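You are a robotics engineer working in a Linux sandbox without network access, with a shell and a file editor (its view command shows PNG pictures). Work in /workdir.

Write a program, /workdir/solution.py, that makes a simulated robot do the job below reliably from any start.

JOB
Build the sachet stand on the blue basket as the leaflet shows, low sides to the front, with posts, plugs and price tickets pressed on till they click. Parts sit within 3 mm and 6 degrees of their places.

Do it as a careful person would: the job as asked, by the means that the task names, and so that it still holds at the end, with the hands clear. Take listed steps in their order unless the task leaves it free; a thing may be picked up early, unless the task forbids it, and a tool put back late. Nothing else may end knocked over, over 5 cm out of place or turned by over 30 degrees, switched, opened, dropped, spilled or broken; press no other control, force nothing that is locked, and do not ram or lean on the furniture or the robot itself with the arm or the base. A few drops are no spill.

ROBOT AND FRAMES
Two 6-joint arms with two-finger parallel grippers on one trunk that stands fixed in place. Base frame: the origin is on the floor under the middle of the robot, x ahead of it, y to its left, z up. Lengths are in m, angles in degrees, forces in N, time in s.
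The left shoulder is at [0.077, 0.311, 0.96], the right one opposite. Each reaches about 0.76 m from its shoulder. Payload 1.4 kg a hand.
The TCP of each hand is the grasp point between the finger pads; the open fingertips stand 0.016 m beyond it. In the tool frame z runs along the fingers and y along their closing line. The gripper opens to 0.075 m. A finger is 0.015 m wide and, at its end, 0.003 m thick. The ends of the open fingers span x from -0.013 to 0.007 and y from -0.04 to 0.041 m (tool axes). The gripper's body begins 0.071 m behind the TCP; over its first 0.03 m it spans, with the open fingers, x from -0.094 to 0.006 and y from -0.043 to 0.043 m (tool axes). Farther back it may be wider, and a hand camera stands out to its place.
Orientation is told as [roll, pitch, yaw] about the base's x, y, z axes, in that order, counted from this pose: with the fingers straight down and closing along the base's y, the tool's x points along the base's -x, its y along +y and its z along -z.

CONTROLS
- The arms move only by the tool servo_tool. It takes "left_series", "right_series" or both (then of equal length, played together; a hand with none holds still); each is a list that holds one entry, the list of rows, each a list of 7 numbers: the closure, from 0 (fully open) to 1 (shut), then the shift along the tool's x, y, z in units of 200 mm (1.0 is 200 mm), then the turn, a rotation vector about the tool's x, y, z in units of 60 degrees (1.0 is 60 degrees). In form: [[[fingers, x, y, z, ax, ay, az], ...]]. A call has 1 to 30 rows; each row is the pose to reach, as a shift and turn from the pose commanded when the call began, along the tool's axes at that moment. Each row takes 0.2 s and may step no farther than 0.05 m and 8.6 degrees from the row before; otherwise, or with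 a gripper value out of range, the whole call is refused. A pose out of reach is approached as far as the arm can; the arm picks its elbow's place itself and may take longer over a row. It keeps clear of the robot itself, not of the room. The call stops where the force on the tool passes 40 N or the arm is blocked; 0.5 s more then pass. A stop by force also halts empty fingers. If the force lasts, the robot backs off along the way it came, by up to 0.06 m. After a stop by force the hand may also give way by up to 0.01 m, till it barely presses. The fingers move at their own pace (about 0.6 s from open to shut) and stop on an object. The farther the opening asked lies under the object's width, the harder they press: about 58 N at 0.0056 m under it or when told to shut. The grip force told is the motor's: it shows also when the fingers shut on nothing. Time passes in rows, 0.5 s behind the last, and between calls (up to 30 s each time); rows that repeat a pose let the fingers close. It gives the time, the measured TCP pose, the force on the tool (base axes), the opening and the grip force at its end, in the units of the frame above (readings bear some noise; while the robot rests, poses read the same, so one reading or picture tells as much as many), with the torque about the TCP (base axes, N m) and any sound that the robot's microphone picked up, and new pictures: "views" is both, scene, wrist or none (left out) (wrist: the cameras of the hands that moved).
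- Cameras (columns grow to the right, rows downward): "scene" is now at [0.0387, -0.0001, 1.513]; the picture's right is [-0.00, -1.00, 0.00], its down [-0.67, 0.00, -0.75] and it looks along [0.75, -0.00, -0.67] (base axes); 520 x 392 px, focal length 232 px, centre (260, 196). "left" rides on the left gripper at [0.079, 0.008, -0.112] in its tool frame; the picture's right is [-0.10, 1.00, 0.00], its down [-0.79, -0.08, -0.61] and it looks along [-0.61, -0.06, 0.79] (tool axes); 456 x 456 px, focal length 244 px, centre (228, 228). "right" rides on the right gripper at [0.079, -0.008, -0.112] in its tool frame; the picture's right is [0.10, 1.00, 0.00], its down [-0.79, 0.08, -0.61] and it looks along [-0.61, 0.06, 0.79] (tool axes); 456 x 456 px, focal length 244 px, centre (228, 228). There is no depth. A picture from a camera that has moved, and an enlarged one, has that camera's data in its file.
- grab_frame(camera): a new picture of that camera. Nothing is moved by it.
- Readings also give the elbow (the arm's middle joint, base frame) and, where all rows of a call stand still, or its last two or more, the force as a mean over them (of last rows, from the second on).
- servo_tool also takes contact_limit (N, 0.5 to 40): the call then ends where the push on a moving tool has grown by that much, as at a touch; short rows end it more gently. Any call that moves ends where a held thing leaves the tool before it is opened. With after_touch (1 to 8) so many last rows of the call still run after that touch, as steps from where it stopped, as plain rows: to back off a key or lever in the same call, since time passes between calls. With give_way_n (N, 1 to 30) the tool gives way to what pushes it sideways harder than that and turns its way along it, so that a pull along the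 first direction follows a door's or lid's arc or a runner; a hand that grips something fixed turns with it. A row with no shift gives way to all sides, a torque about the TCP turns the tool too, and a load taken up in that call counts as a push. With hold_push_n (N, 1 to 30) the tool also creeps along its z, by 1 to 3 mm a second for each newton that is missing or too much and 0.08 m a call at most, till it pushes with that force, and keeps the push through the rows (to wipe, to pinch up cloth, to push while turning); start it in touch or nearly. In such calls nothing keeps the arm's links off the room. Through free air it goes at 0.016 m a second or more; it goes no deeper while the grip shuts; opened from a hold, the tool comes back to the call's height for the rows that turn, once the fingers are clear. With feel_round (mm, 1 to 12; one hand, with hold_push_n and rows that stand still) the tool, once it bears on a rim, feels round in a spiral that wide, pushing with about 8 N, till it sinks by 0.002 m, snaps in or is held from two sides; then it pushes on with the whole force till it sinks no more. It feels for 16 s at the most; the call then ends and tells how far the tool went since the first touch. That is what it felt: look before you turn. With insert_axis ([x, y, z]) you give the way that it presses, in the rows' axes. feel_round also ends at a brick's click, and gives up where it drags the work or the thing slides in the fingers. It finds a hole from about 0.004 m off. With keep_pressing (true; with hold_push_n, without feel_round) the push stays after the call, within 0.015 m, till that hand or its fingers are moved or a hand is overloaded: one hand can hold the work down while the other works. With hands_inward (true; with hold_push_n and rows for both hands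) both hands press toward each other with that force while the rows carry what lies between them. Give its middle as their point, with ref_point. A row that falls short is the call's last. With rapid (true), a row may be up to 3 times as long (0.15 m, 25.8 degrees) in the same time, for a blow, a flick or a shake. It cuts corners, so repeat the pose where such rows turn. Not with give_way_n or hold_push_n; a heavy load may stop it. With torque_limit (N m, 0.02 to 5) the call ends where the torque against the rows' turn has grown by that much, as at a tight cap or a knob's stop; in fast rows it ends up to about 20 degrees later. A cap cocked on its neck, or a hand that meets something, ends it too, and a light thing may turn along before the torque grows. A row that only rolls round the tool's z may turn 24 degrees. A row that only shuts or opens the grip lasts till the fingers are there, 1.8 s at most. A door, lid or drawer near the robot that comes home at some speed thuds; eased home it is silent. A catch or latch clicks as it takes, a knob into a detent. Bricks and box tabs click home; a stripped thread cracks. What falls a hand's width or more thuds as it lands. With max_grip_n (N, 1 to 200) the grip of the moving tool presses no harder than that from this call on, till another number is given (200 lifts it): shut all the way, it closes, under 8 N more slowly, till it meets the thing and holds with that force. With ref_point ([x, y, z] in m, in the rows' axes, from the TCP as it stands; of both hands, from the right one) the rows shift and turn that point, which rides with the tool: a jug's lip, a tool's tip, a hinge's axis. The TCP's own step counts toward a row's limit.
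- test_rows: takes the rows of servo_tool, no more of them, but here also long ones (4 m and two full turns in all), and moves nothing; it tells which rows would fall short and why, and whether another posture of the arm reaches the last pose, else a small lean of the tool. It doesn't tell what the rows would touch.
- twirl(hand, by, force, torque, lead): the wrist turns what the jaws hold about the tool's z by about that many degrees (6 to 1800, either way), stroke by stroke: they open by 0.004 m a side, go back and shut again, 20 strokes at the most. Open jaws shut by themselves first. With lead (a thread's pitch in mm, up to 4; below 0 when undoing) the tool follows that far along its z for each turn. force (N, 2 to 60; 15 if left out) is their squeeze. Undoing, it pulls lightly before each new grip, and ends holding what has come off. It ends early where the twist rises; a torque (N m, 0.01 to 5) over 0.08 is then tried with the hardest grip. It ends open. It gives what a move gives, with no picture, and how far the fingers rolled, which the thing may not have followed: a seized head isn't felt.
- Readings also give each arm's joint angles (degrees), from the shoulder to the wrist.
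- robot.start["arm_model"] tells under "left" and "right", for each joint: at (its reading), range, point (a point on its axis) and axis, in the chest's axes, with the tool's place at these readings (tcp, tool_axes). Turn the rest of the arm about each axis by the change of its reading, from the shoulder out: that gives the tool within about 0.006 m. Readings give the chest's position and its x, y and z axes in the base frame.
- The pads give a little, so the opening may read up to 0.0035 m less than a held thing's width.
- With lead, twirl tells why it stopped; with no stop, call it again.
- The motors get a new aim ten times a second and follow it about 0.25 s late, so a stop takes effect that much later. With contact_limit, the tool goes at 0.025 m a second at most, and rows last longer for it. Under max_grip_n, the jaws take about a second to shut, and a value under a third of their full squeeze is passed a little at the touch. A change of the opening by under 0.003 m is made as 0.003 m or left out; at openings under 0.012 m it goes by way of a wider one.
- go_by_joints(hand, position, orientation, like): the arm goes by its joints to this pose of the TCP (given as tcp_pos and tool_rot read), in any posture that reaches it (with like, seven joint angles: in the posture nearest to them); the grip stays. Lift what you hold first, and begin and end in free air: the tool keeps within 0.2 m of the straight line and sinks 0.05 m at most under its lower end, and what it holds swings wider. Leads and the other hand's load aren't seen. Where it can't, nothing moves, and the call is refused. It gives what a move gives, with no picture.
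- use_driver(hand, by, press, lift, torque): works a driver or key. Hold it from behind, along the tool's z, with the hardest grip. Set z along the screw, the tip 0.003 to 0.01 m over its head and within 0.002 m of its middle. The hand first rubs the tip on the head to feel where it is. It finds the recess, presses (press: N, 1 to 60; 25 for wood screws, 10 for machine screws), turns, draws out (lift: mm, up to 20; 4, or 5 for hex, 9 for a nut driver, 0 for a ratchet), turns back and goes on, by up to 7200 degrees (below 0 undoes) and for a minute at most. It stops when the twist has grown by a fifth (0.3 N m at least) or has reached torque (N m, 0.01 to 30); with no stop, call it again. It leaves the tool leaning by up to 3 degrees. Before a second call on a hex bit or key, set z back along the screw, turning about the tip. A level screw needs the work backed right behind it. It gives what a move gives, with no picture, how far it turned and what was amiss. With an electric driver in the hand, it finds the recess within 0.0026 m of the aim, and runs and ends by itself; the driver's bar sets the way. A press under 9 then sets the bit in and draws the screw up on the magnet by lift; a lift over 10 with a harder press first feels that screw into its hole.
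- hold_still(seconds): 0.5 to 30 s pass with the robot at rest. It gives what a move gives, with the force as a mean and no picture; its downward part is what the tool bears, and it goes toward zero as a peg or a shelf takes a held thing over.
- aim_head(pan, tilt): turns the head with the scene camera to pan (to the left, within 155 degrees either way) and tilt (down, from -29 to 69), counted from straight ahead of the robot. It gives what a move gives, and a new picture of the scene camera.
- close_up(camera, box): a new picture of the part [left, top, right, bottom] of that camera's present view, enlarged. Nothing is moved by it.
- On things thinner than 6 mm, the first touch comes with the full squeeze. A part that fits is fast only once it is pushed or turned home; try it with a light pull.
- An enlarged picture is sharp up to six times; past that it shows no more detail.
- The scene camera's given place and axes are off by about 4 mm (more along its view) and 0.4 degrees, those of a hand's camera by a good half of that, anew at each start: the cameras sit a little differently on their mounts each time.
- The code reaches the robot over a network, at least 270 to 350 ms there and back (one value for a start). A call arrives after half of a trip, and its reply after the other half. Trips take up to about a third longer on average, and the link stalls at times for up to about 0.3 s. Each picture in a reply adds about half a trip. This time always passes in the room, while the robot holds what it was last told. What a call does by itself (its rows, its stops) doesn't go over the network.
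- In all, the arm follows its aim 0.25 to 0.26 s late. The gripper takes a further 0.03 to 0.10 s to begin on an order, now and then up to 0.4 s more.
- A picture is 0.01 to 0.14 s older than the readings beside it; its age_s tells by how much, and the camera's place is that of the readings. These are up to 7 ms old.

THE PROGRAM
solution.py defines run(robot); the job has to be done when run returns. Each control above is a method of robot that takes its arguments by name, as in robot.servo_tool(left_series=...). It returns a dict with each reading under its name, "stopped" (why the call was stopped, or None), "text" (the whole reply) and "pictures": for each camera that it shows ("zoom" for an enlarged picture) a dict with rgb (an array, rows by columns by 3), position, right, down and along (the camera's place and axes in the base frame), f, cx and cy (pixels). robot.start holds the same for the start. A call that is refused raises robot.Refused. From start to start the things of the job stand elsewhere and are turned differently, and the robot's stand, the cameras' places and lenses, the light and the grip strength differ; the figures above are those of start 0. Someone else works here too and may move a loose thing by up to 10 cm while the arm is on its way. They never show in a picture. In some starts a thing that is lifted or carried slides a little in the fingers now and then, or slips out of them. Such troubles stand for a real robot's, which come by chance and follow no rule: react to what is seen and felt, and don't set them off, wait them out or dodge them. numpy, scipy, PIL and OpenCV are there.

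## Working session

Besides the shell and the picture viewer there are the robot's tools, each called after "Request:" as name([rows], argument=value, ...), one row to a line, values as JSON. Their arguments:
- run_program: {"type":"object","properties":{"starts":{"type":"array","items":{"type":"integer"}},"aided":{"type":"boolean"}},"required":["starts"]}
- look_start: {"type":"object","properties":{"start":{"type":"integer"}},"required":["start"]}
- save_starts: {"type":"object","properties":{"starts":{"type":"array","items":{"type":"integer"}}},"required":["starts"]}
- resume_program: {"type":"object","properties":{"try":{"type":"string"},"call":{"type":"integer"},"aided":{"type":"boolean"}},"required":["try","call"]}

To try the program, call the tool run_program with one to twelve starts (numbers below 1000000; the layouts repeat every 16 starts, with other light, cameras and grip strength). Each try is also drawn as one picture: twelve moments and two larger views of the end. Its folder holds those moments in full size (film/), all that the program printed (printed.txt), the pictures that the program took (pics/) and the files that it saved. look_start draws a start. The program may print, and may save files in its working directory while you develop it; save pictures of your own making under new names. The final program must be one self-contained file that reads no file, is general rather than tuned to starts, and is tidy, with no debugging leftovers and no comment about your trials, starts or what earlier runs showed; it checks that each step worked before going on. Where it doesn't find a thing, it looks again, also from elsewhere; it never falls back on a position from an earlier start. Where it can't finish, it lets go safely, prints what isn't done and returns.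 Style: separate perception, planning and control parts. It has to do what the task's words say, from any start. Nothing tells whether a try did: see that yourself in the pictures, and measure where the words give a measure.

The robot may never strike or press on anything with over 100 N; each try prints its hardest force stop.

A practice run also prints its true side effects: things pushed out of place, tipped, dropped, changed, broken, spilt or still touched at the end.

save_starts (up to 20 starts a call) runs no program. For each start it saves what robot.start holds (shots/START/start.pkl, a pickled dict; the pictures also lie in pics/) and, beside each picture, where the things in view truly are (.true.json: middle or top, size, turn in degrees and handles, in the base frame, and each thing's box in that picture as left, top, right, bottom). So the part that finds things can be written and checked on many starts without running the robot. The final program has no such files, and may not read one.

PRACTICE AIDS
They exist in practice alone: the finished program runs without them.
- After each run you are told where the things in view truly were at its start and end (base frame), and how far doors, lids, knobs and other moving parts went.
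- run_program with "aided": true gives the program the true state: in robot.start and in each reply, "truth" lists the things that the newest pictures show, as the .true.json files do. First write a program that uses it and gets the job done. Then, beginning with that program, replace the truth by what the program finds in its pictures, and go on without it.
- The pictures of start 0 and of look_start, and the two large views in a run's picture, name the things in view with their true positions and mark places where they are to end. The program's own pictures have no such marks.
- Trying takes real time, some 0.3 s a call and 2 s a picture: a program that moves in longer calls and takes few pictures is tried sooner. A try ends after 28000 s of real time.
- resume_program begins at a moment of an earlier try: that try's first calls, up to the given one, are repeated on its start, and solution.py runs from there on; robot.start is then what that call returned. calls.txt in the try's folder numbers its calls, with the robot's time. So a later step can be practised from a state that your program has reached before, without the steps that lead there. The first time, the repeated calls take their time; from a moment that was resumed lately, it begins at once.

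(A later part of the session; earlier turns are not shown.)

```bash
cd /workdir && cat src/25_eyes.py src/30_planning.py
```

```text
def likely_places(view, thing, bodies, known):
    """Poses on the table at which a thing's colours fit the view, the best first."""
    grid = np.mgrid[0.34:0.96:0.01, -0.62:0.62:0.01].reshape(2, -1).T
    grid = np.c_[grid, np.full(len(grid), TABLE_Z + 12 * MM)]
    pixels = view.project(grid)[0]
    amount = view.lookup(COLOURS.index(thing.colour), pixels, 8) * view.shows(pixels)
    amount *= np.isinf(view.cast(pixels, known)[0])
    shifts = np.c_[np.mgrid[-48:49:4, -60:61:4].reshape(2, -1).T * MM, np.zeros(25 * 31)]
    yaws = range(-90, 90, 12) if thing.kind == "plug rack" else range(-50, 51, 10)
    found = []
    while amount.max() > 0.2 and len(found) < 10 * len(yaws):
        seed = grid[amount.argmax()]
        amount[np.linalg.norm(grid - seed, axis=1) < 0.07] = 0
        moves = view.project(seed + shifts)[0] - view.project(seed)[0]
        for yaw in yaws:
            thing.put(on_table(*seed[:2], yaw))
            outline = view.project(np.vstack([apply(body.world, body.corners) for body in bodies]))[0]
            (left, top), (right, bottom) = outline.min(0) - 6, outline.max(0) + 6
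            window = np.mgrid[left:right:34j, top:bottom:22j].reshape(2, -1).T
            colours = view.cast(window, bodies)[1]
            overlaps = [np.zeros(len(moves))]
            for colour in np.unique(colours[colours < WHITE]):
                seen = view.lookup(colour, window + moves[:, None], 1)
                shared = seen @ (colours == colour)
                overlaps.append(shared / (seen.sum(1) + np.sum(colours == colour) - shared))
            score = np.mean(overlaps, axis=0)
            found.append((score.max(), *(seed + shifts[score.argmax()])[:2], yaw))
    return [on_table(*place[1:]) for place in sorted(found, reverse=True)[:4]]


def white_balance(picture, camera, scene):
    """Gains that give the bare table in a picture its known colour."""
    view = View(picture, camera, 1.0)
    grid = np.mgrid[0.42:0.8:0.01, -0.5:0.5:0.01].reshape(2, -1).T
    pixels, depth = view.project(np.c_[grid, np.full(len(grid), TABLE_Z)])
    pixels = pixels[view.shows(pixels) & (depth > 0.05)]
    rgb = view.sample(pixels[None, np.isinf(view.cast(pixels, scene)[0])])[0]
    rgb = rgb[np.argsort(rgb.min(1))[int(0.45 * len(rgb)):int(0.9 * len(rgb))]]
    gain = TABLE_RGB / np.median(rgb, axis=0)
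    return gain / np.sqrt(gain.mean())


def read_pose(reply, side):
    rotation = Rotation.from_euler("xyz", reply[side + "_tool_rot"], degrees=True).as_matrix()
    return pose(rotation @ FINGERS_DOWN, reply[side + "_tcp_pos"])


class Hand(Frame):
    """Where a hand truly is: its readings, corrected by a Kalman filter that learns from pictures.

    The filter's state holds an offset and a slope for each joint, the sag of the three joints
    that bear the arm, and shifts of the base and of the tool.
    """

    SIGMA = np.r_[np.full(6, 2.5 * DEG), np.full(6, 0.012), np.full(3, 1.5 * DEG), np.array([8, 8, 2, 1, 1, 1]) * MM]
    WANDER = np.array([0.2, 0.25, 0.3, 0.4, 0.4, 0.4]) * DEG
    MIDDLE = np.array([0, 40, 80, 20, 0, 0]) * DEG

    def __init__(self, side, reply):
        super().__init__(side, palm())
        self.side = side
        self.mount = inv(read_pose(reply, side)) @ camera_pose(reply["pictures"][side])
        self.camera = Frame("camera", camera_case(), self.mount, self)
        self.fingers = [Frame("finger", finger(k), parent=self) for k in both(1)]
        self.links = [Frame("link", solids) for solids in arm_links()]
        self.bodies = [self, self.camera, *self.fingers, *self.links]
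        self.grip = Frame("grip", parent=self)
        self.state, self.covariance = np.zeros(len(self.SIGMA)), np.diag(self.SIGMA ** 2)
        self.gain = np.ones(3)
        self.feel(reply)
        self.seen_at = self.q

    def feel(self, reply):
        self.q = inverse(self.side, read_pose(reply, self.side))
        self.width = reply[self.side + "_grip_width"]
        self._place()

    def pose_at(self, q):
        T = forward(self.side, q + self._terms(q) @ self.state[:15])
        return pose(None, self.state[15:18]) @ T @ pose(None, self.state[18:])

    def joints_for(self, T):
        """The readings at which the hand truly has this pose."""
        true = inverse(self.side, pose(None, -self.state[15:18]) @ T @ pose(None, -self.state[18:]))
        return true - self._terms(true - self.state[:6]) @ self.state[:15]

    def doubt(self):
        """Covariance of the present pose; it grows with the way gone since the last look."""
        way = np.linalg.norm(self.q - self.seen_at) / (40 * DEG)
        self.covariance[:6, :6] += np.diag(self.WANDER ** 2) * np.clip(way, 0.1, 1.0)
        self.seen_at = self.q
        return self._effect() @ self.covariance @ self._effect().T

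    def learn(self, left_over):
        """Takes in the pose to which a fit has moved this frame, with its covariance."""
        effect = self._effect()
        before = effect @ self.covariance @ effect.T
        gain = self.covariance @ effect.T @ np.linalg.inv(before)
        for _ in range(3):
            self.state += gain @ to_vector(inv(self.pose_at(self.q)) @ self.local)
        self.covariance -= gain @ (before - left_over) @ gain.T
        self._place()

    def _terms(self, q):
        levers = np.sin(np.cumsum(q[1:4])) * [0.26, 0.25, 0.2]
        return np.c_[np.eye(6), np.diag(q - self.MIDDLE), np.eye(6)[:, 1:4] * np.cumsum(levers[::-1])[::-1]]

    def _effect(self):
        shifts = np.r_[np.c_[self.pose_at(self.q)[:3, :3].T, np.eye(3)], np.zeros((3, 6))]
        return np.c_[jacobian(self.side, self.q) @ self._terms(self.q), shifts]

    def _place(self):
        self.local = self.pose_at(self.q)
        for link, T in zip(self.links, chain(self.side, self.q + self.state[:6])[1:]):
            link.local = T
        for jaw, k in zip(self.fingers, both(1)):
            jaw.local = pose(None, (0, k * self.width / 2, 0))


class Eyes:
    """Takes the pictures and keeps the bench and the hands in agreement with them."""

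    HEAD_AIMS = ((-5, 52), (-22, 55), (12, 49))
    SETTLING = spread([1.0, 1.0, 0.05], [0.03, 0.03, 0.5])

    def __init__(self, robot, bench, hands):
        self.robot, self.bench, self.hands = robot, bench, hands
        self.head = Frame("head")
        self.camera = Frame("scene camera", parent=self.head)
        self.camera_doubt = spread([4, 4, 7], 0.5)
        self.whole, self.gain = None, None
        self.missing = set(bench.loose())
        self.unsure = False

    def arms(self):
        return [body for hand in self.hands for body in hand.bodies]

    def known(self):
        return [thing for thing in self.bench.things if thing.root not in self.missing]

    def scene(self):
        return self.known() + self.arms()

    def aim(self, pan, tilt):
        self.whole = self.robot.aim_head(pan=pan, tilt=tilt)["pictures"]["scene"]
        self.head.local = camera_pose(self.whole)
        self.gain = white_balance(self.whole, self.camera, self.arms())

    def scene_view(self, point, zoom):
        picture = self._close_up("scene", View(self.whole, self.camera, 1.0), point, zoom)
        self.head.local = camera_pose(picture)
        return View(picture, self.camera, self.gain)

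    def hand_view(self, hand, whole=None, point=None, zoom=None):
        if whole is None:
            picture = self.robot.grab_frame(camera=hand.side)["pictures"][hand.side]
        else:
            picture = self._close_up(hand.side, whole, point, zoom)
        return View(picture, hand.camera, hand.gain)

    def _close_up(self, camera, whole, point, zoom):
        half = whole.size / zoom / 2
        centre = np.clip(whole.project(np.asarray(point))[0], half, whole.size - half)
        window = np.round(np.r_[centre - half, centre + half]).astype(int).tolist()
        return self.robot.close_up(camera=camera, box=window)["pictures"]["zoom"]

    def survey(self):
        """Finds all loose things with the head's camera, turning the head for those that it misses."""
        self.missing, self.unsure = set(self.bench.loose()), False
        for pan, tilt in self.HEAD_AIMS:
            self.aim(pan, tilt)
            overview, views = self.scene_view((0.62, 0.009 * pan, TABLE_Z), 410 / self.whole["f"]), []
            for anew, thing in itertools.product((False, True), self.bench.loose()):
                if thing in self.missing and self._find(thing, overview, views, anew):
                    self.missing.remove(thing)
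            found = [thing for thing in self.bench.loose() if thing not in self.missing]
            loose = {thing: spread([5, 5, 0], [0, 0, 2]) for thing in found}
            Fit(views, self.known(), self.scene(), {self.camera: self.camera_doubt, **loose}).run(False)
            self.camera_doubt = spread(0.3, 0.03)
            for thing in found:
                thing.doubt = self.SETTLING
            if not self.missing:
                break
        if (pan, tilt) != self.HEAD_AIMS[0]:
            self.aim(*self.HEAD_AIMS[0])

    def _find(self, thing, overview, views, anew):
        """Looks for a thing where it was last seen or, `anew`, wherever its colours show."""
        bodies, was = self.bench.group(thing), thing.world
        places = [was] if overview.share_shown(thing) and was[2, 3] else []
        best = (0.0, was)
        for place in (likely_places(overview, thing, bodies, self.scene()) if anew else []) + places:
            thing.put(place)
            if not any(view.share_shown(thing) == 1 for view in views):
                views.append(self.scene_view(place[:3, 3], 4))
            view = max(views, key=lambda v: v.share_shown(thing))
            fit = Fit([view], bodies, bodies + self.scene(), {thing: spread([6, 6, 4], [0.3, 0.3, 6])}).run()
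            best = max(best, (fit.support()[0], thing.world), key=lambda sighting: sighting[0])
            if best[0] > 0.75:
                break
        if best[0] < (0.5 if anew else 0.75):
            thing.put(was)
            return False
        eye, seen = self.camera.world[:3, 3], best[1][:3, 3]
        thing.put(on_table(*(eye + (seen - eye) * (eye[2] - TABLE_Z) / (eye[2] - seen[2]))[:2], yaw_of(best[1])))
        return True

    def meet(self, hand):
        """First look through a hand's camera: its colours, its mount and the hand's true pose."""
        picture = self.robot.grab_frame(camera=hand.side)["pictures"][hand.side]
        hand.gain = white_balance(picture, hand.camera, self.scene())
        view = View(picture, hand.camera, hand.gain)
        doubt = hand.doubt()
        for _ in range(3):
            fit = Fit([view], self.known(), self.scene(), {hand: doubt}).run()
            if fit.support()[0] > 0.65:
                loose = {hand: doubt, hand.camera: spread([2, 2, 3], 0.25)}
                fit = Fit([view], self.known() + hand.fingers, self.scene(), loose).run(False).run(False)
                hand.learn(fit.covariance(hand) + spread(1, 0.2))
                return True
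        return False

    def look(self, hand, views, wanted=(), slack=None, search=True):
        """Fits a hand, the loose things in view and the frames in `slack`; `wanted` things have to show."""
        shown = [thing for thing in self.known() if any(view.share_shown(thing) for view in views)]
        roots = [thing for thing in self.bench.loose() if any(body.root is thing for body in shown)]
        loose = {hand: hand.doubt(), **{thing: thing.doubt + self.SETTLING for thing in roots}, **(slack or {})}
        fit = Fit(views, shown, self.scene(), loose).run(search)
        strays = [thing for thing in roots if fit.misses(*self.bench.group(thing))]
        for thing in wanted:
            if fit.misses(thing) or thing.root in strays:
                fit.undo()
                raise Trouble(f"the {thing.name} is not where it was")
        self.unsure |= bool(strays)
        hand.learn(fit.covariance(hand))
        for thing in roots:
            thing.doubt = fit.covariance(thing)
        return fit


# ======================================================================================
# Planning
# ======================================================================================

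Plan = namedtuple("Plan", "cost hand grasp source_turn seat_turn")
Slide = namedtuple("Slide", "cost handle goal plan")
NO_PLAN = Plan(np.inf, None, None, None, None)
NO_SLIDE = Slide(np.inf, None, None, None)
EASY_MOVE = 6.0


def cheapest(options):
    return min(options, key=lambda option: option[0])


def pinch(point, heading, tilt, beyond):
    """Tool pose on a part, with `point` of the part between the pads, `beyond` mm past the TCP."""
    return pose(tool_axes(heading, tilt), np.array(point) * MM) @ shift_mm(0, 0, -beyond)


def grasps(kind):
    """Ways to hold a kind of part, each with a cost."""
    for tilt in range(20, 73, 4):
        cost = (tilt / 40) ** 2
        if kind == "post":
            yield cost, pinch((0, 0, 55), 0, tilt, 4)
        elif kind == "plug":
            yield cost, pinch((0, 0, 25), 0, tilt, 10)
        elif kind == "ticket":
            yield cost, pinch((0, 0, 28), 0, tilt, 9)
        elif kind == "divider":
            yield cost, pinch((0, 0, 44), 0, tilt, 5)
        elif kind == "basket":
            for x, y in itertools.product((0, -15, -30), both(95)):
                yield cost - x / 15, pinch((x, y, 35), 0, tilt, 5)
        elif kind == "header":
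            for end, heading, more in itertools.product(both(1), range(10, 61, 5), (-2, 0)):
                past_axis = (8 * np.sin(heading * DEG) - 1.8) / np.cos(heading * DEG)
                yield (cost + (55 - heading) ** 2 / 120,
                       pinch((0, 95 * end, 54), -heading * end, tilt + more, 16 - 0.8 * past_axis))
        else:
            yield cost, pinch((0, 0, 0), 0, tilt, 10)


def standing_off(kind, T, mm):
    """A tool pose backed away from a grasp: upward from a part, along the fingers from a handle."""
    return shift_mm(0, 0, mm) @ T if kind.feet else T @ shift_mm(0, 0, -mm)


def clearance(points, bodies, far=0.04):
    """Distance of each point from the table and the bodies, up to `far`."""
    distance = np.minimum(points[:, 2] - TABLE_Z, far)
    centre, radius = ball_round(points)
    for body in bodies:
        T = inv(body.world)
        if np.linalg.norm(apply(T, centre) - body.ball[0]) < radius + body.ball[1] + far:
            local = apply(T, points)
            near = np.all((local > body.corners.min(0) - far) & (local < body.corners.max(0) + far), axis=1)
            if near.any():
                distance[near] = np.min([distance[near]] + [s.distance(local[near]) for s in body.solids], axis=0)
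    return distance


class Sweep:
    """A hand at some opening, with what it carries, as points that have to keep clear of bodies."""

    def __init__(self, hand, opening, obstacles, carried=()):
        self.hand, self.obstacles = hand, obstacles
        jaws = [np.vstack([jaw.skin, jaw.corners[:4] + (0, 0, 3.7 * MM)]) + (0, k * opening / 2, 0)
                for jaw, k in zip(hand.fingers, both(1))]
        rest = [apply(inv(hand.world) @ body.world, body.skin) for body in (hand, hand.camera, *carried)]
        self.points = np.vstack(jaws + rest)
        self.margins = np.minimum(3 * MM + 0.08 * np.linalg.norm(self.points, axis=1), 12 * MM)

    def room(self, T):
        """The least clearance at a tool pose, as a share of the margin wished for."""
        return (clearance(apply(T, self.points), self.obstacles) / self.margins).min()

    def passes(self, route, wanted):
        """Whether a route of joint positions keeps the wanted room, for the arm as well."""
        stations = np.vstack([np.linspace(a, b, 2 + int(np.abs(b - a) @ LEVERS / (2 * DEG)))[1:]
                              for a, b in zip(route, route[1:])])
        for q in np.random.default_rng(0).permutation(stations):
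            links = [apply(T, link.skin[::5]) for link, T in zip(self.hand.links[1:], chain(self.hand.side, q)[2:])]
            if (self.room(self.hand.pose_at(q)) < wanted
                    or clearance(np.vstack(links), self.obstacles).min() < 15 * MM * wanted):
                return False
        return True


def strain(hand, T):
    """Cost of a posture: it grows near the joints' limits and as the wrist turns aside."""
    q = hand.joints_for(T)
    room = joint_room(q)
    return np.inf if room < 10 else (max(50 - room, 0) / 16) ** 2 + (q[4] / (40 * DEG)) ** 2 + max(22 - room, 0) / 2


def best_turn(sweep, place, grasp, kind):
    """Cost and turn of the best among a part's like-looking turns for the hand to be at a place."""
    turns = [pose(turn("z", angle)) for angle in range(0, 360, kind.symmetry)]
    best = (np.inf, turns[0])
    for cost, k in sorted((strain(sweep.hand, place @ S @ grasp), k) for k, S in enumerate(turns)):
        if cost >= best[0]:
            break
        way = [standing_off(kind, place @ turns[k] @ grasp, mm) for mm in (0, 20, 45)]
        if joint_room(sweep.hand.joints_for(way[-1])) > 6 and sweep.room(way[0]) > 0.15:
            room = min(map(sweep.room, way))
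            if room > 0.15:
                best = cheapest([best, (cost + 8 * max(1.2 - room, 0) ** 2, turns[k])])
    return best


def plan_move(part, seat, hands, things):
    """The best hand and grasp for taking a part to a seat."""
    kind, best = KINDS[part.kind], NO_PLAN
    for hand in hands:
        sweep = Sweep(hand, kind.opening * MM, [thing for thing in things if not thing.rides_on(part)])
        on_part = Sweep(hand, kind.opening * MM, [part])
        for cost, grasp in grasps(part.kind):
            taking, source_turn = best_turn(sweep, part.world, grasp, kind) if cost < best.cost else (np.inf, None)
            if cost + taking < best.cost and on_part.room(part.world @ grasp @ shift_mm(0, 0, -4)) > 0.3:
                putting, seat_turn = best_turn(sweep, seat, grasp, kind)
                best = cheapest([best, Plan(cost + taking + putting, hand, grasp, source_turn, seat_turn)])
    return best


def plan_slide(basket, goal, hands, bench):
    """The best hold for sliding a basket, with all that it bears, to a goal on the table."""
    start, best = basket.world, NO_SLIDE
    others = [thing for thing in bench.things if not thing.rides_on(basket)]
    for handle, hand in itertools.product(bench.handles(basket), hands):
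        kind = KINDS[handle.kind]
        before, after = (Sweep(hand, kind.opening * MM, things) for things in (bench.things, others))
        for cost, grasp in grasps(handle.kind):
            taking, S = best_turn(before, handle.world, grasp, kind) if cost < best.cost else (np.inf, np.eye(4))
            first, last = (T @ handle.local @ S @ grasp for T in (start, goal))
            cost += taking + strain(hand, last)
            if cost < best.cost:
                room = min(map(after.room, (between(first, last, 0.5), last, standing_off(kind, last, 30))))
                cost += 8 * max(1.2 - room, 0) ** 2 if room > 0.3 else np.inf
                best = cheapest([best, Slide(cost, handle, goal, Plan(cost, hand, grasp, S, S))])
    return best


def free_places(basket, things):
    """Places on the table to which a basket can slide, with a cost, the nearest first."""
    start, others = basket.world, [thing for thing in things if not thing.rides_on(basket)]
    skin = np.vstack([apply(inv(start) @ t.world, t.skin[::3]) for t in things if t.rides_on(basket)]) + 0.01 * UP
    moves = itertools.product(range(-120, 16, 15), range(-105, 106, 15))
    for x, y in sorted(moves, key=lambda move: np.hypot(*move))[1:]:
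        way = [shift_mm(k * x, k * y) @ start for k in (0.5, 1.0)]
        if all(clearance(apply(T, skin), others).min() > 8 * MM for T in way):
            yield 3 + np.hypot(x, y) / 25, way[-1]


def plan_help(part, bearer, seat, hands, bench, limit):
    """A slide of the part's basket or of the stand after which the move costs less than `limit`."""
    options = []
    for basket in {part.root, bearer.root} & set(bench.baskets.values()):
        start = basket.world
        for cost, goal in list(free_places(basket, bench.things)):
            if cost + EASY_MOVE < min([limit] + [option[0] + 1 for option in options]):
                basket.put(goal)
                options.append((cost + plan_move(part, bearer.world @ seat, hands, bench.things).cost, basket, goal))
                basket.put(start)
    for cost, basket, goal in sorted(options, key=lambda option: option[0]):
        slide = plan_slide(basket, goal, hands, bench) if cost < limit else NO_SLIDE
        if slide.handle:
            return slide
    return NO_SLIDE


def plan_route(sweep, goal):
    """Joint positions that lead a hand to a pose with as much room as can be had, or None."""
    hand, ends = sweep.hand, (sweep.hand.world, goal)

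    def aside(T, height, back):
        home = unit((ARM_BASE[hand.side] - T[:3, 3]) * (1, 1, 0))
        return hand.joints_for(pose(None, back * home + max(height - T[2, 3], 0) * UP) @ T)

    top, first, last = max(T[2, 3] for T in ends), hand.q, hand.joints_for(goal)
    routes = [[first, last]]
    for rise, *backs in itertools.product((-0.08, 0, 0.03, 0.07, 0.13, 0.2), (0, 0.06, 0.15), (0, 0.06, 0.15)):
        vias = [aside(T, top + rise, back) for T, back in zip(ends, backs)]
        if min(map(joint_room, vias)) > 5:
            routes.append([first, *vias, last])
    routes.sort(key=lambda route: np.linalg.norm(np.diff(route, axis=0), axis=1).sum())
    most = min(1.8, *map(sweep.room, ends))
    for wanted in (most - 0.2, min(most - 0.3, 0.6)):
        route = next((route for route in routes if sweep.passes(route, wanted)), None)
        route = route or winding_route(sweep, first, last, wanted)
        if route:
            return route
    return None


def winding_route(sweep, first, last, wanted):
    """A route found by growing a random tree from each of its ends till the two meet, or None."""
    random, trees = np.random.default_rng(0), ([[first]], [[last]])

    def nearest(tree, q):
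        return min(tree, key=lambda branch: np.abs(branch[-1] - q) @ LEVERS)

    for k in range(600):
        aim = first + random.uniform() * (last - first) + random.normal(size=6) * 8 * DEG / LEVERS
        branch = nearest(trees[k % 2], aim)
        q = branch[-1] + (aim - branch[-1]) * min(1, random.uniform(4, 25) * DEG / (np.abs(aim - branch[-1]) @ LEVERS))
        if joint_room(q) > 5 and sweep.passes([branch[-1], q], wanted):
            trees[k % 2].append(branch + [q])
            head, tail = (nearest(tree, q) for tree in trees)
            if sweep.passes([head[-1], tail[-1]], wanted):
                return head + tail[::-1]
    return None


def rest_pose(side):
    return pose(tool_axes(0, 15), (0.29, 0.45 if side == "left" else -0.45, 1.0))


def leaflet_steps():
    """The leaflet's order: kind and colour of each part, the basket that bears it and its place there."""
    for below, colour in zip((None, *TIERS), TIERS):
        if below:
            yield "basket", colour, below, (0, 0, TIER)
        yield "ticket", colour, colour, (-60, TICKET_LEFT, LOW_RIM - CLIP)
        yield "divider", "white", colour, (0, 0, FLOOR)
        if colour != TIERS[-1]:
            for corner in ("rear right", "front right", "rear left", "front left"):
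                yield "post", colour, colour, (*CORNERS[corner], RIM - PEG)
    yield "header", "yellow", TIERS[-1], (60, 0, RIM - PEG)
    for corner in ("front left", "front right"):
        yield "plug", "white", TIERS[-1], (*CORNERS[corner], RIM - PEG)
```

```bash
cd /workdir && cat src/40_control.py dev.py build.py
```

```text
# ======================================================================================
# Control
# ======================================================================================

class Stopped(Trouble):
    """A move ended early."""


class Arm:
    """Moves one soft arm. All aims are joint readings; the commands lead them by the joints' play."""

    STIFFNESS = np.array([80.0, 80.0, 80.0, 10.0, 10.0, 10.0])
    PLAY = np.array([0.21, 0.97, 0.42, 0.42, 0.48, 0.42]) * DEG
    DROOP = np.array([0.0, -0.2, 0.0, -0.05, 0.0, 0.0]) * DEG
    NUDGE = np.array([0.08, 0.12, 0.15, 0.2, 0.25, 0.25]) * DEG
    FLEX = 0.6
    WIDEST = 75 * MM

    def __init__(self, robot, hand):
        self.robot, self.hand, self.side = robot, hand, hand.side
        self.command = forward(self.side, hand.q)
        self.load = (0.0, np.zeros(3))
        self.closure = 0.0
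        self.clicked = False
        self.adrift = True

    @property
    def aim(self):
        return inverse(self.side, self.command)

    def send(self, commands, **options):
        """Plays joint commands, one a row."""
        for first in range(0, len(commands), 30):
            poses = [forward(self.side, np.clip(q, *JOINT_RANGE.T)) for q in commands[first:first + 30]]
            scale = np.repeat([0.2, 60 * DEG], 3)
            rows = [[self.closure, *(to_vector(inv(self.command) @ T) / scale).tolist()] for T in poses]
            reply = self._heard(self.robot.servo_tool(**{self.side + "_series": [rows]}, **options))
            self.command = poses[-1]
            if reply["stopped"]:
                self.command, self.adrift = read_pose(reply, self.side), True
                self.anchor()
                raise Stopped(reply["stopped"])

    def glide(self, commands, pace, **options):
        """Leads the command through joint positions at `pace` degrees a row, easing into the last."""
        route = np.array([self.aim, *commands])
        way = np.r_[0, np.cumsum(np.abs(np.diff(route, axis=0)) @ LEVERS + 1e-9)] / DEG
        strides = [0.0]
        while sum(strides) < way[-1]:
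            strides.append(min(pace, 0.12 + 1.7 * strides[-1]))
        at = np.cumsum(strides[::-1]) / sum(strides) * way[-1]
        self.send(np.column_stack([np.interp(at, way, joint) for joint in route.T]), **options)

    def follow(self, route, pace=3.5, play=PLAY):
        """Moves through joint readings, taking up each joint's play as it turns round."""
        commands, q = [], self.hand.q
        lead = np.clip(self.aim - q - self.sag(q), -2.5 * self.PLAY, 2.5 * self.PLAY)
        for goal in route:
            way = np.sign(goal - q)
            lead = lead + way * np.maximum(play - way * lead, 0) * ramp(np.abs(goal - q), 0, self.NUDGE)
            commands += [q + lead + self.sag(q), goal + lead + self.sag(goal)]
            q = goal
        self.glide(commands, pace)

    def line(self, T, pace=1.0, play=PLAY):
        """Moves the hand straight to a true pose."""
        start = self.hand.world
        count = 1 + int(np.linalg.norm(T[:3, 3] - start[:3, 3]) / (15 * MM))
        self.follow([self.hand.joints_for(between(start, T, k / count)) for k in range(1, count + 1)], pace, play)

    def shift(self, mm, pace=1.0):
        self.line(shift_mm(*mm) @ self.hand.world, pace)

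    def settle(self, T, within, points=((0, 0, 0),)):
        """Creeps to a true pose till `points` (in the hand's axes) are `within` mm of their places."""
        play = 0.85 * self.PLAY
        for attempt in range(9):
            miss = (apply(T, points) - apply(self.hand.world, points)) / MM
            twist = to_vector(inv(T) @ self.hand.world)[3:]
            worst = max(np.hypot(*miss.T[:2]).max() / within, abs(miss[:, 2].mean()) / 1.4, np.abs(twist).max() / DEG)
            if worst < 1 + 0.12 * attempt:
                return
            goal = T @ from_vector(np.r_[0, 0, 0, np.clip(twist, -0.15 * DEG, 0.15 * DEG)])
            goal[:3, 3] += (apply(T, points) - apply(goal, points)).mean(0)
            before, wanted = self.hand.q, self.hand.joints_for(goal)
            self.line(goal, 0.7, play)
            overshoot = np.sign(wanted - before) * (self.hand.q - wanted)
            play = np.maximum(play - np.maximum(overshoot, 0), 0.3 * self.PLAY)

    def sag(self, q):
        """The lead that bears the arm and its load."""
        return self.DROOP + self.yielding(q, self.load[0] * UP, self.load[1])

    def yielding(self, q, force, point):
        """How far the joints give under a force at a point given in the hand's axes."""
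        push = self.hand.pose_at(q)[:3, :3].T @ force
        return jacobian(self.side, q).T @ np.r_[push, np.cross(point, push)] / self.STIFFNESS

    def bear(self, T, force, point):
        """Pushes with a force through a point, on something that keeps the hand at the true pose T."""
        q = self.hand.joints_for(T)
        way = np.sign(np.round((self.hand.joints_for(pose(None, 3 * MM * unit(force)) @ T) - q) / self.NUDGE))
        self.glide([q + self.sag(q) + self.PLAY * way + self.yielding(q, force, point)], 1.5)

    def press(self, point, hardest=23):
        """Presses straight down through a point of the hand, harder and harder till it clicks or gives way."""
        T = self.hand.world.copy()
        with contextlib.suppress(Stopped):
            for force in (4, 7, 10, *range(13, hardest + 1, 2)):
                if self.clicked or (T - self.hand.world)[2, 3] / MM > 5 + self.FLEX * force:
                    break
                self.bear(T, -force * UP, point)
            self.bear(T, -0.1 * UP, point)

    def relax(self):
        """Takes all push off the hand where it stands."""
        self.glide([self.hand.q + self.sag(self.hand.q)], 3.0)

    def fingers(self, width, **options):
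        self.closure = float(np.clip(1 - width / self.WIDEST, 0, 1))
        self.send([self.aim] * 2, **options)

    def anchor(self):
        """Sets the command anew where it is no longer known exactly."""
        T = forward(self.side, self.hand.q)
        angles = Rotation.from_matrix(T[:3, :3] @ FINGERS_DOWN).as_euler("xyz", degrees=True).tolist()
        if self.adrift:
            with contextlib.suppress(self.robot.Refused):
                self._heard(self.robot.go_by_joints(hand=self.side, position=T[:3, 3].tolist(), orientation=angles))
                self.command, self.adrift = T, False

    def _heard(self, reply):
        self.hand.feel(reply)
        self.clicked |= "snap" in str(reply.get("heard"))
        return reply


# ---- development hooks ----
import pickle as _pk, time as _tm, traceback as _tb, os as _os
np.set_printoptions(suppress=True, precision=2, linewidth=200)
_D = dict(call=0, pic=0, log=[], n=0, truth=[])
class _Rec:
    def __init__(s, robot): s._r = robot; s.start = robot.start; s.Refused = robot.Refused
    def __getattr__(s, name):
        def f(**kw):
            r = getattr(s._r, name)(**kw); _D['call'] += 1
            if r.get('pictures'): _D['pic'] += 1
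            if r.get('truth'): _D['truth'] = r['truth']
            _D['log'].append((name, kw, {**r, 'pictures': {k: {**p, 'rgb': None} for k, p in r.get('pictures', {}).items()}}))
            if 'time' in r: _D['last'] = r
            extra = [l for l in r['text'].split('\n') if any(w in l for w in ('sound', 'click', 'thud', 'heard', 'short', 'left the', 'reach'))]
            if r['stopped'] or extra: print('   !! call', _D['call'], r['stopped'] or '', extra)
            return r
        return f
def _overlay(fit, view, k=1.5):
    im = (255 * (np.clip(view.rgb, 0, 255)[:, :, ::-1] / 255) ** 0.8).astype(np.uint8)
    im = cv2.resize(im, None, fx=k, fy=k, interpolation=cv2.INTER_CUBIC)
    for e, h in fit.matches:
        if e.view is view:
            uv = (view.project(apply(e.body.world, e.points))[0] + 0.5) * k - 0.5
            for q, ok in zip(uv, h): cv2.circle(im, (int(q[0] * 16), int(q[1] * 16)), 16, (255, 255, 0) if ok else (255, 0, 255), -1, cv2.LINE_AA, 4)
    return im
_run0 = Fit.run
def _run(s, *a, **k):
    t = _tm.process_time(); _run0(s, *a, **k); _D['n'] += 1
    if not s.views: return s
    ims = [_overlay(s, v) for v in s.views]; H = max(i.shape[0] for i in ims)
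    cv2.imwrite('fit%03d.jpg' % _D['n'], np.hstack([np.pad(i, ((0, H - i.shape[0]), (0, 4), (0, 0))) for i in ims]))
    out = []
    for f, a0 in zip(s.frames, s.anchors):
        v = to_vector(inv(a0) @ f.local); b = [x for x in s.bodies if x.rides_on(f)]
        sh, n = s.support(*b) if b else (0, 0)
        if isinstance(f, Thing): out.append('%s %.2f/%d %.1f' % (f.name[:6], sh, n, np.linalg.norm(v[:3]) * 1e3))
        else: out.append('%s %s%s' % (f.name, np.round(v[:3] * 1e3, 1), np.round(v[3:] / DEG, 1)) + (' %.2f/%d' % (sh, n) if n and not isinstance(f, Hand) else ''))
    print('   fit%03d c%d p%d %.1fs %.2f/%d |' % (_D['n'], _D['call'], _D['pic'], _tm.process_time() - t, *s.support()), ' | '.join(out))
    return s
Fit.run = _run
_job = run
def run(robot):
    t = _tm.time()
    try: _job(_Rec(robot))
    except Exception: print(_tb.format_exc())
    _pk.dump((dict(robot.start), _D['log']), open('log.pkl', 'wb'))
    print('calls', _D['call'], 'pics', _D['pic'], 'real %.0f s' % (_tm.time() - t), 'cpu %.0f' % _tm.process_time(), ' ' * 2500)
if 'Builder' in globals():
    _LAST = globals().get('_LAST', 99)
    def _dump(b):
        fr = b.bench.things + [h.grip for h in b.hands]
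        return dict(call=_D['call'], b={k: v for k, v in vars(b).items() if k in ('done', 'home', 'seat_turn')},
            things=[(t.local, t.doubt, None if t.parent is None else fr.index(t.parent)) for t in b.bench.things],
            hands=[({k: getattr(h, k) for k in ('state', 'covariance', 'gain', 'q', 'seen_at', 'width', 'mount')}, h.camera.local, h.grip.local,
                    {k: getattr(b.arms[h], k) for k in ('command', 'load', 'closure', 'adrift')}) for h in b.hands],
            eyes=({k: getattr(b.eyes, k) for k in ('camera_doubt', 'gain')}, {**b.eyes.whole, 'rgb': None}, b.eyes.head.local, b.eyes.camera.local, [fr.index(t) for t in b.eyes.missing]))
    def _load(b, d):
        fr = b.bench.things + [h.grip for h in b.hands]; vars(b).update(d['b'])
        for t, (l, c, p) in zip(b.bench.things, d['things']): t.local, t.doubt, t.parent = l.copy(), c, None if p is None else fr[p]
        for h, (v, c, g, a) in zip(b.hands, d['hands']):
            vars(h).update({k: np.copy(x) if isinstance(x, np.ndarray) else x for k, x in v.items()}); h.camera.local, h.grip.local = c, g; vars(b.arms[h]).update(a); h._place()
        v, w, b.eyes.head.local, b.eyes.camera.local, m = d['eyes']; vars(b.eyes).update(v)
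        b.eyes.whole = {**w, 'rgb': np.zeros((392, 520, 3))}; b.eyes.missing = {fr[k] for k in m}
    _init0 = Builder.__init__
    def _init(s, robot):
        _D['b'] = s
        if '_SNAP' not in globals(): return _init0(s, robot)
        import base64
        d = _pk.loads(base64.b64decode(_SNAP)); _D['call'] = d['call']; _D['last'] = d['last']
        pic = dict(right=[1, 0, 0], down=[0, 1, 0], along=[0, 0, 1], position=[0, 0, 0])
        robot.start = {**d['last'], 'pictures': dict(left=pic, right=pic)}
        _init0(s, robot); _load(s, d); s.get_ready = lambda: None
    Builder.__init__ = _init
    def _snap(name):
        with open('snaps.pkl', 'ab') as f: _pk.dump((name, {**_dump(_D['b']), 'pic': _D['pic'], 'last': {k: v for k, v in _D['last'].items() if k not in ('pictures', 'text', 'truth')}}), f)
    _mount0 = Builder.mount
    def _mount(s, part, bearer, seat, *a, **k):
        print('=== step', s.done, part.name, 'call', _D['call'], 'time', _D['last']['time'], 'cpu %.0f' % _tm.process_time())
        _snap('step%d' % s.done); _D['part'] = (part, bearer, seat)
        if s.done >= _LAST: raise RuntimeError('dev stop')
        return _mount0(s, part, bearer, seat, *a, **k)
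    Builder.mount = _mount
    _look0 = Eyes.look
    def _look(s, *a, **k):
        _snap('fit%03d' % (_D['n'] + 1)); r = _look0(s, *a, **k); _say('seen'); return r
    Eyes.look = _look
    _survey0 = Eyes.survey
    def _survey(s, *a, **k):
        if s.whole: _snap('survey%d' % _D['call'])
        r = _survey0(s, *a, **k); print('   survey: missing', [t.name for t in s.missing]); return r
    Eyes.survey = _survey
    def _say(tag, arm=None):
        if 'part' not in _D: return
        part, bearer, seat = _D['part']; M = inv(bearer.world @ seat) @ part.world
        if np.linalg.norm(M[:3, 3]) > 0.045: return
        yaw = (yaw_of(M) + KINDS[part.kind].symmetry / 2) % KINDS[part.kind].symmetry - KINDS[part.kind].symmetry / 2
        print('     %s c%d' % (tag, _D['call']), np.round(M[:3, 3] / MM, 1), np.round([M[0, 2] / DEG, M[1, 2] / DEG, yaw], 1), 'F', _D['last'][arm.side + '_force'] if arm else '')
    def _hook(name):
        f0 = getattr(Arm, name)
        def f(s, *a, **k):
            c = _D['call']; r = f0(s, *a, **k)
            if name == 'settle':
                m = to_vector(inv(a[0]) @ s.hand.world); print('   settle', _D['call'] - c, np.round(a[0][:3, :3] @ m[:3] / MM, 1), np.round(m[3:] / DEG, 1))
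            if name == 'fingers' and a[0] == 0: print('   width', s.hand.width)
            _say(name + (' %.0f' % np.linalg.norm(a[1]) if name == 'bear' else ''), s); return r
        setattr(Arm, name, f)
    for _n in ('settle', 'shift', 'bear', 'fingers'): _hook(_n)
    _hold0 = Builder.take_hold
    def _hold(s, hand, part, grasp, *a, **k):
        print('   hold', hand.side, part.name, 'tilt %.0f' % (180 - lean_of(grasp)), 'hd %.0f' % yaw_of(grasp @ pose(turn('y', 180))), np.round(grasp[:3, 3] / MM), 'q', np.round(hand.joints_for(part.world @ grasp) / DEG))
        return _hold0(s, hand, part, grasp, *a, **k)
    Builder.take_hold = _hold
"""build.py [extra files]: concatenates src/*.py (+ dev hooks + extras) into solution.py; 'final' = src only"""
import glob,sys
a=sys.argv[1:]
s=''.join(open(f).read() for f in sorted(glob.glob('/workdir/src/*.py'))).rstrip()+'\n'
if a!=['final']:
    for f in a+['/workdir/dev.py']: s+='\n\n'+open(f).read()
open('/workdir/solution.py','w').write(s); print(len(s.splitlines()),'lines')
```

```bash
cd /workdir && ./py build.py exp/opt.py && ./py -c "import solution" && cp -r src bak/src_014; df -h /workdir | tail -1; du -sh runs
```

```text
1732 lines
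/dev/vda        252G  2.0G   80G   3% /
552M	runs
```

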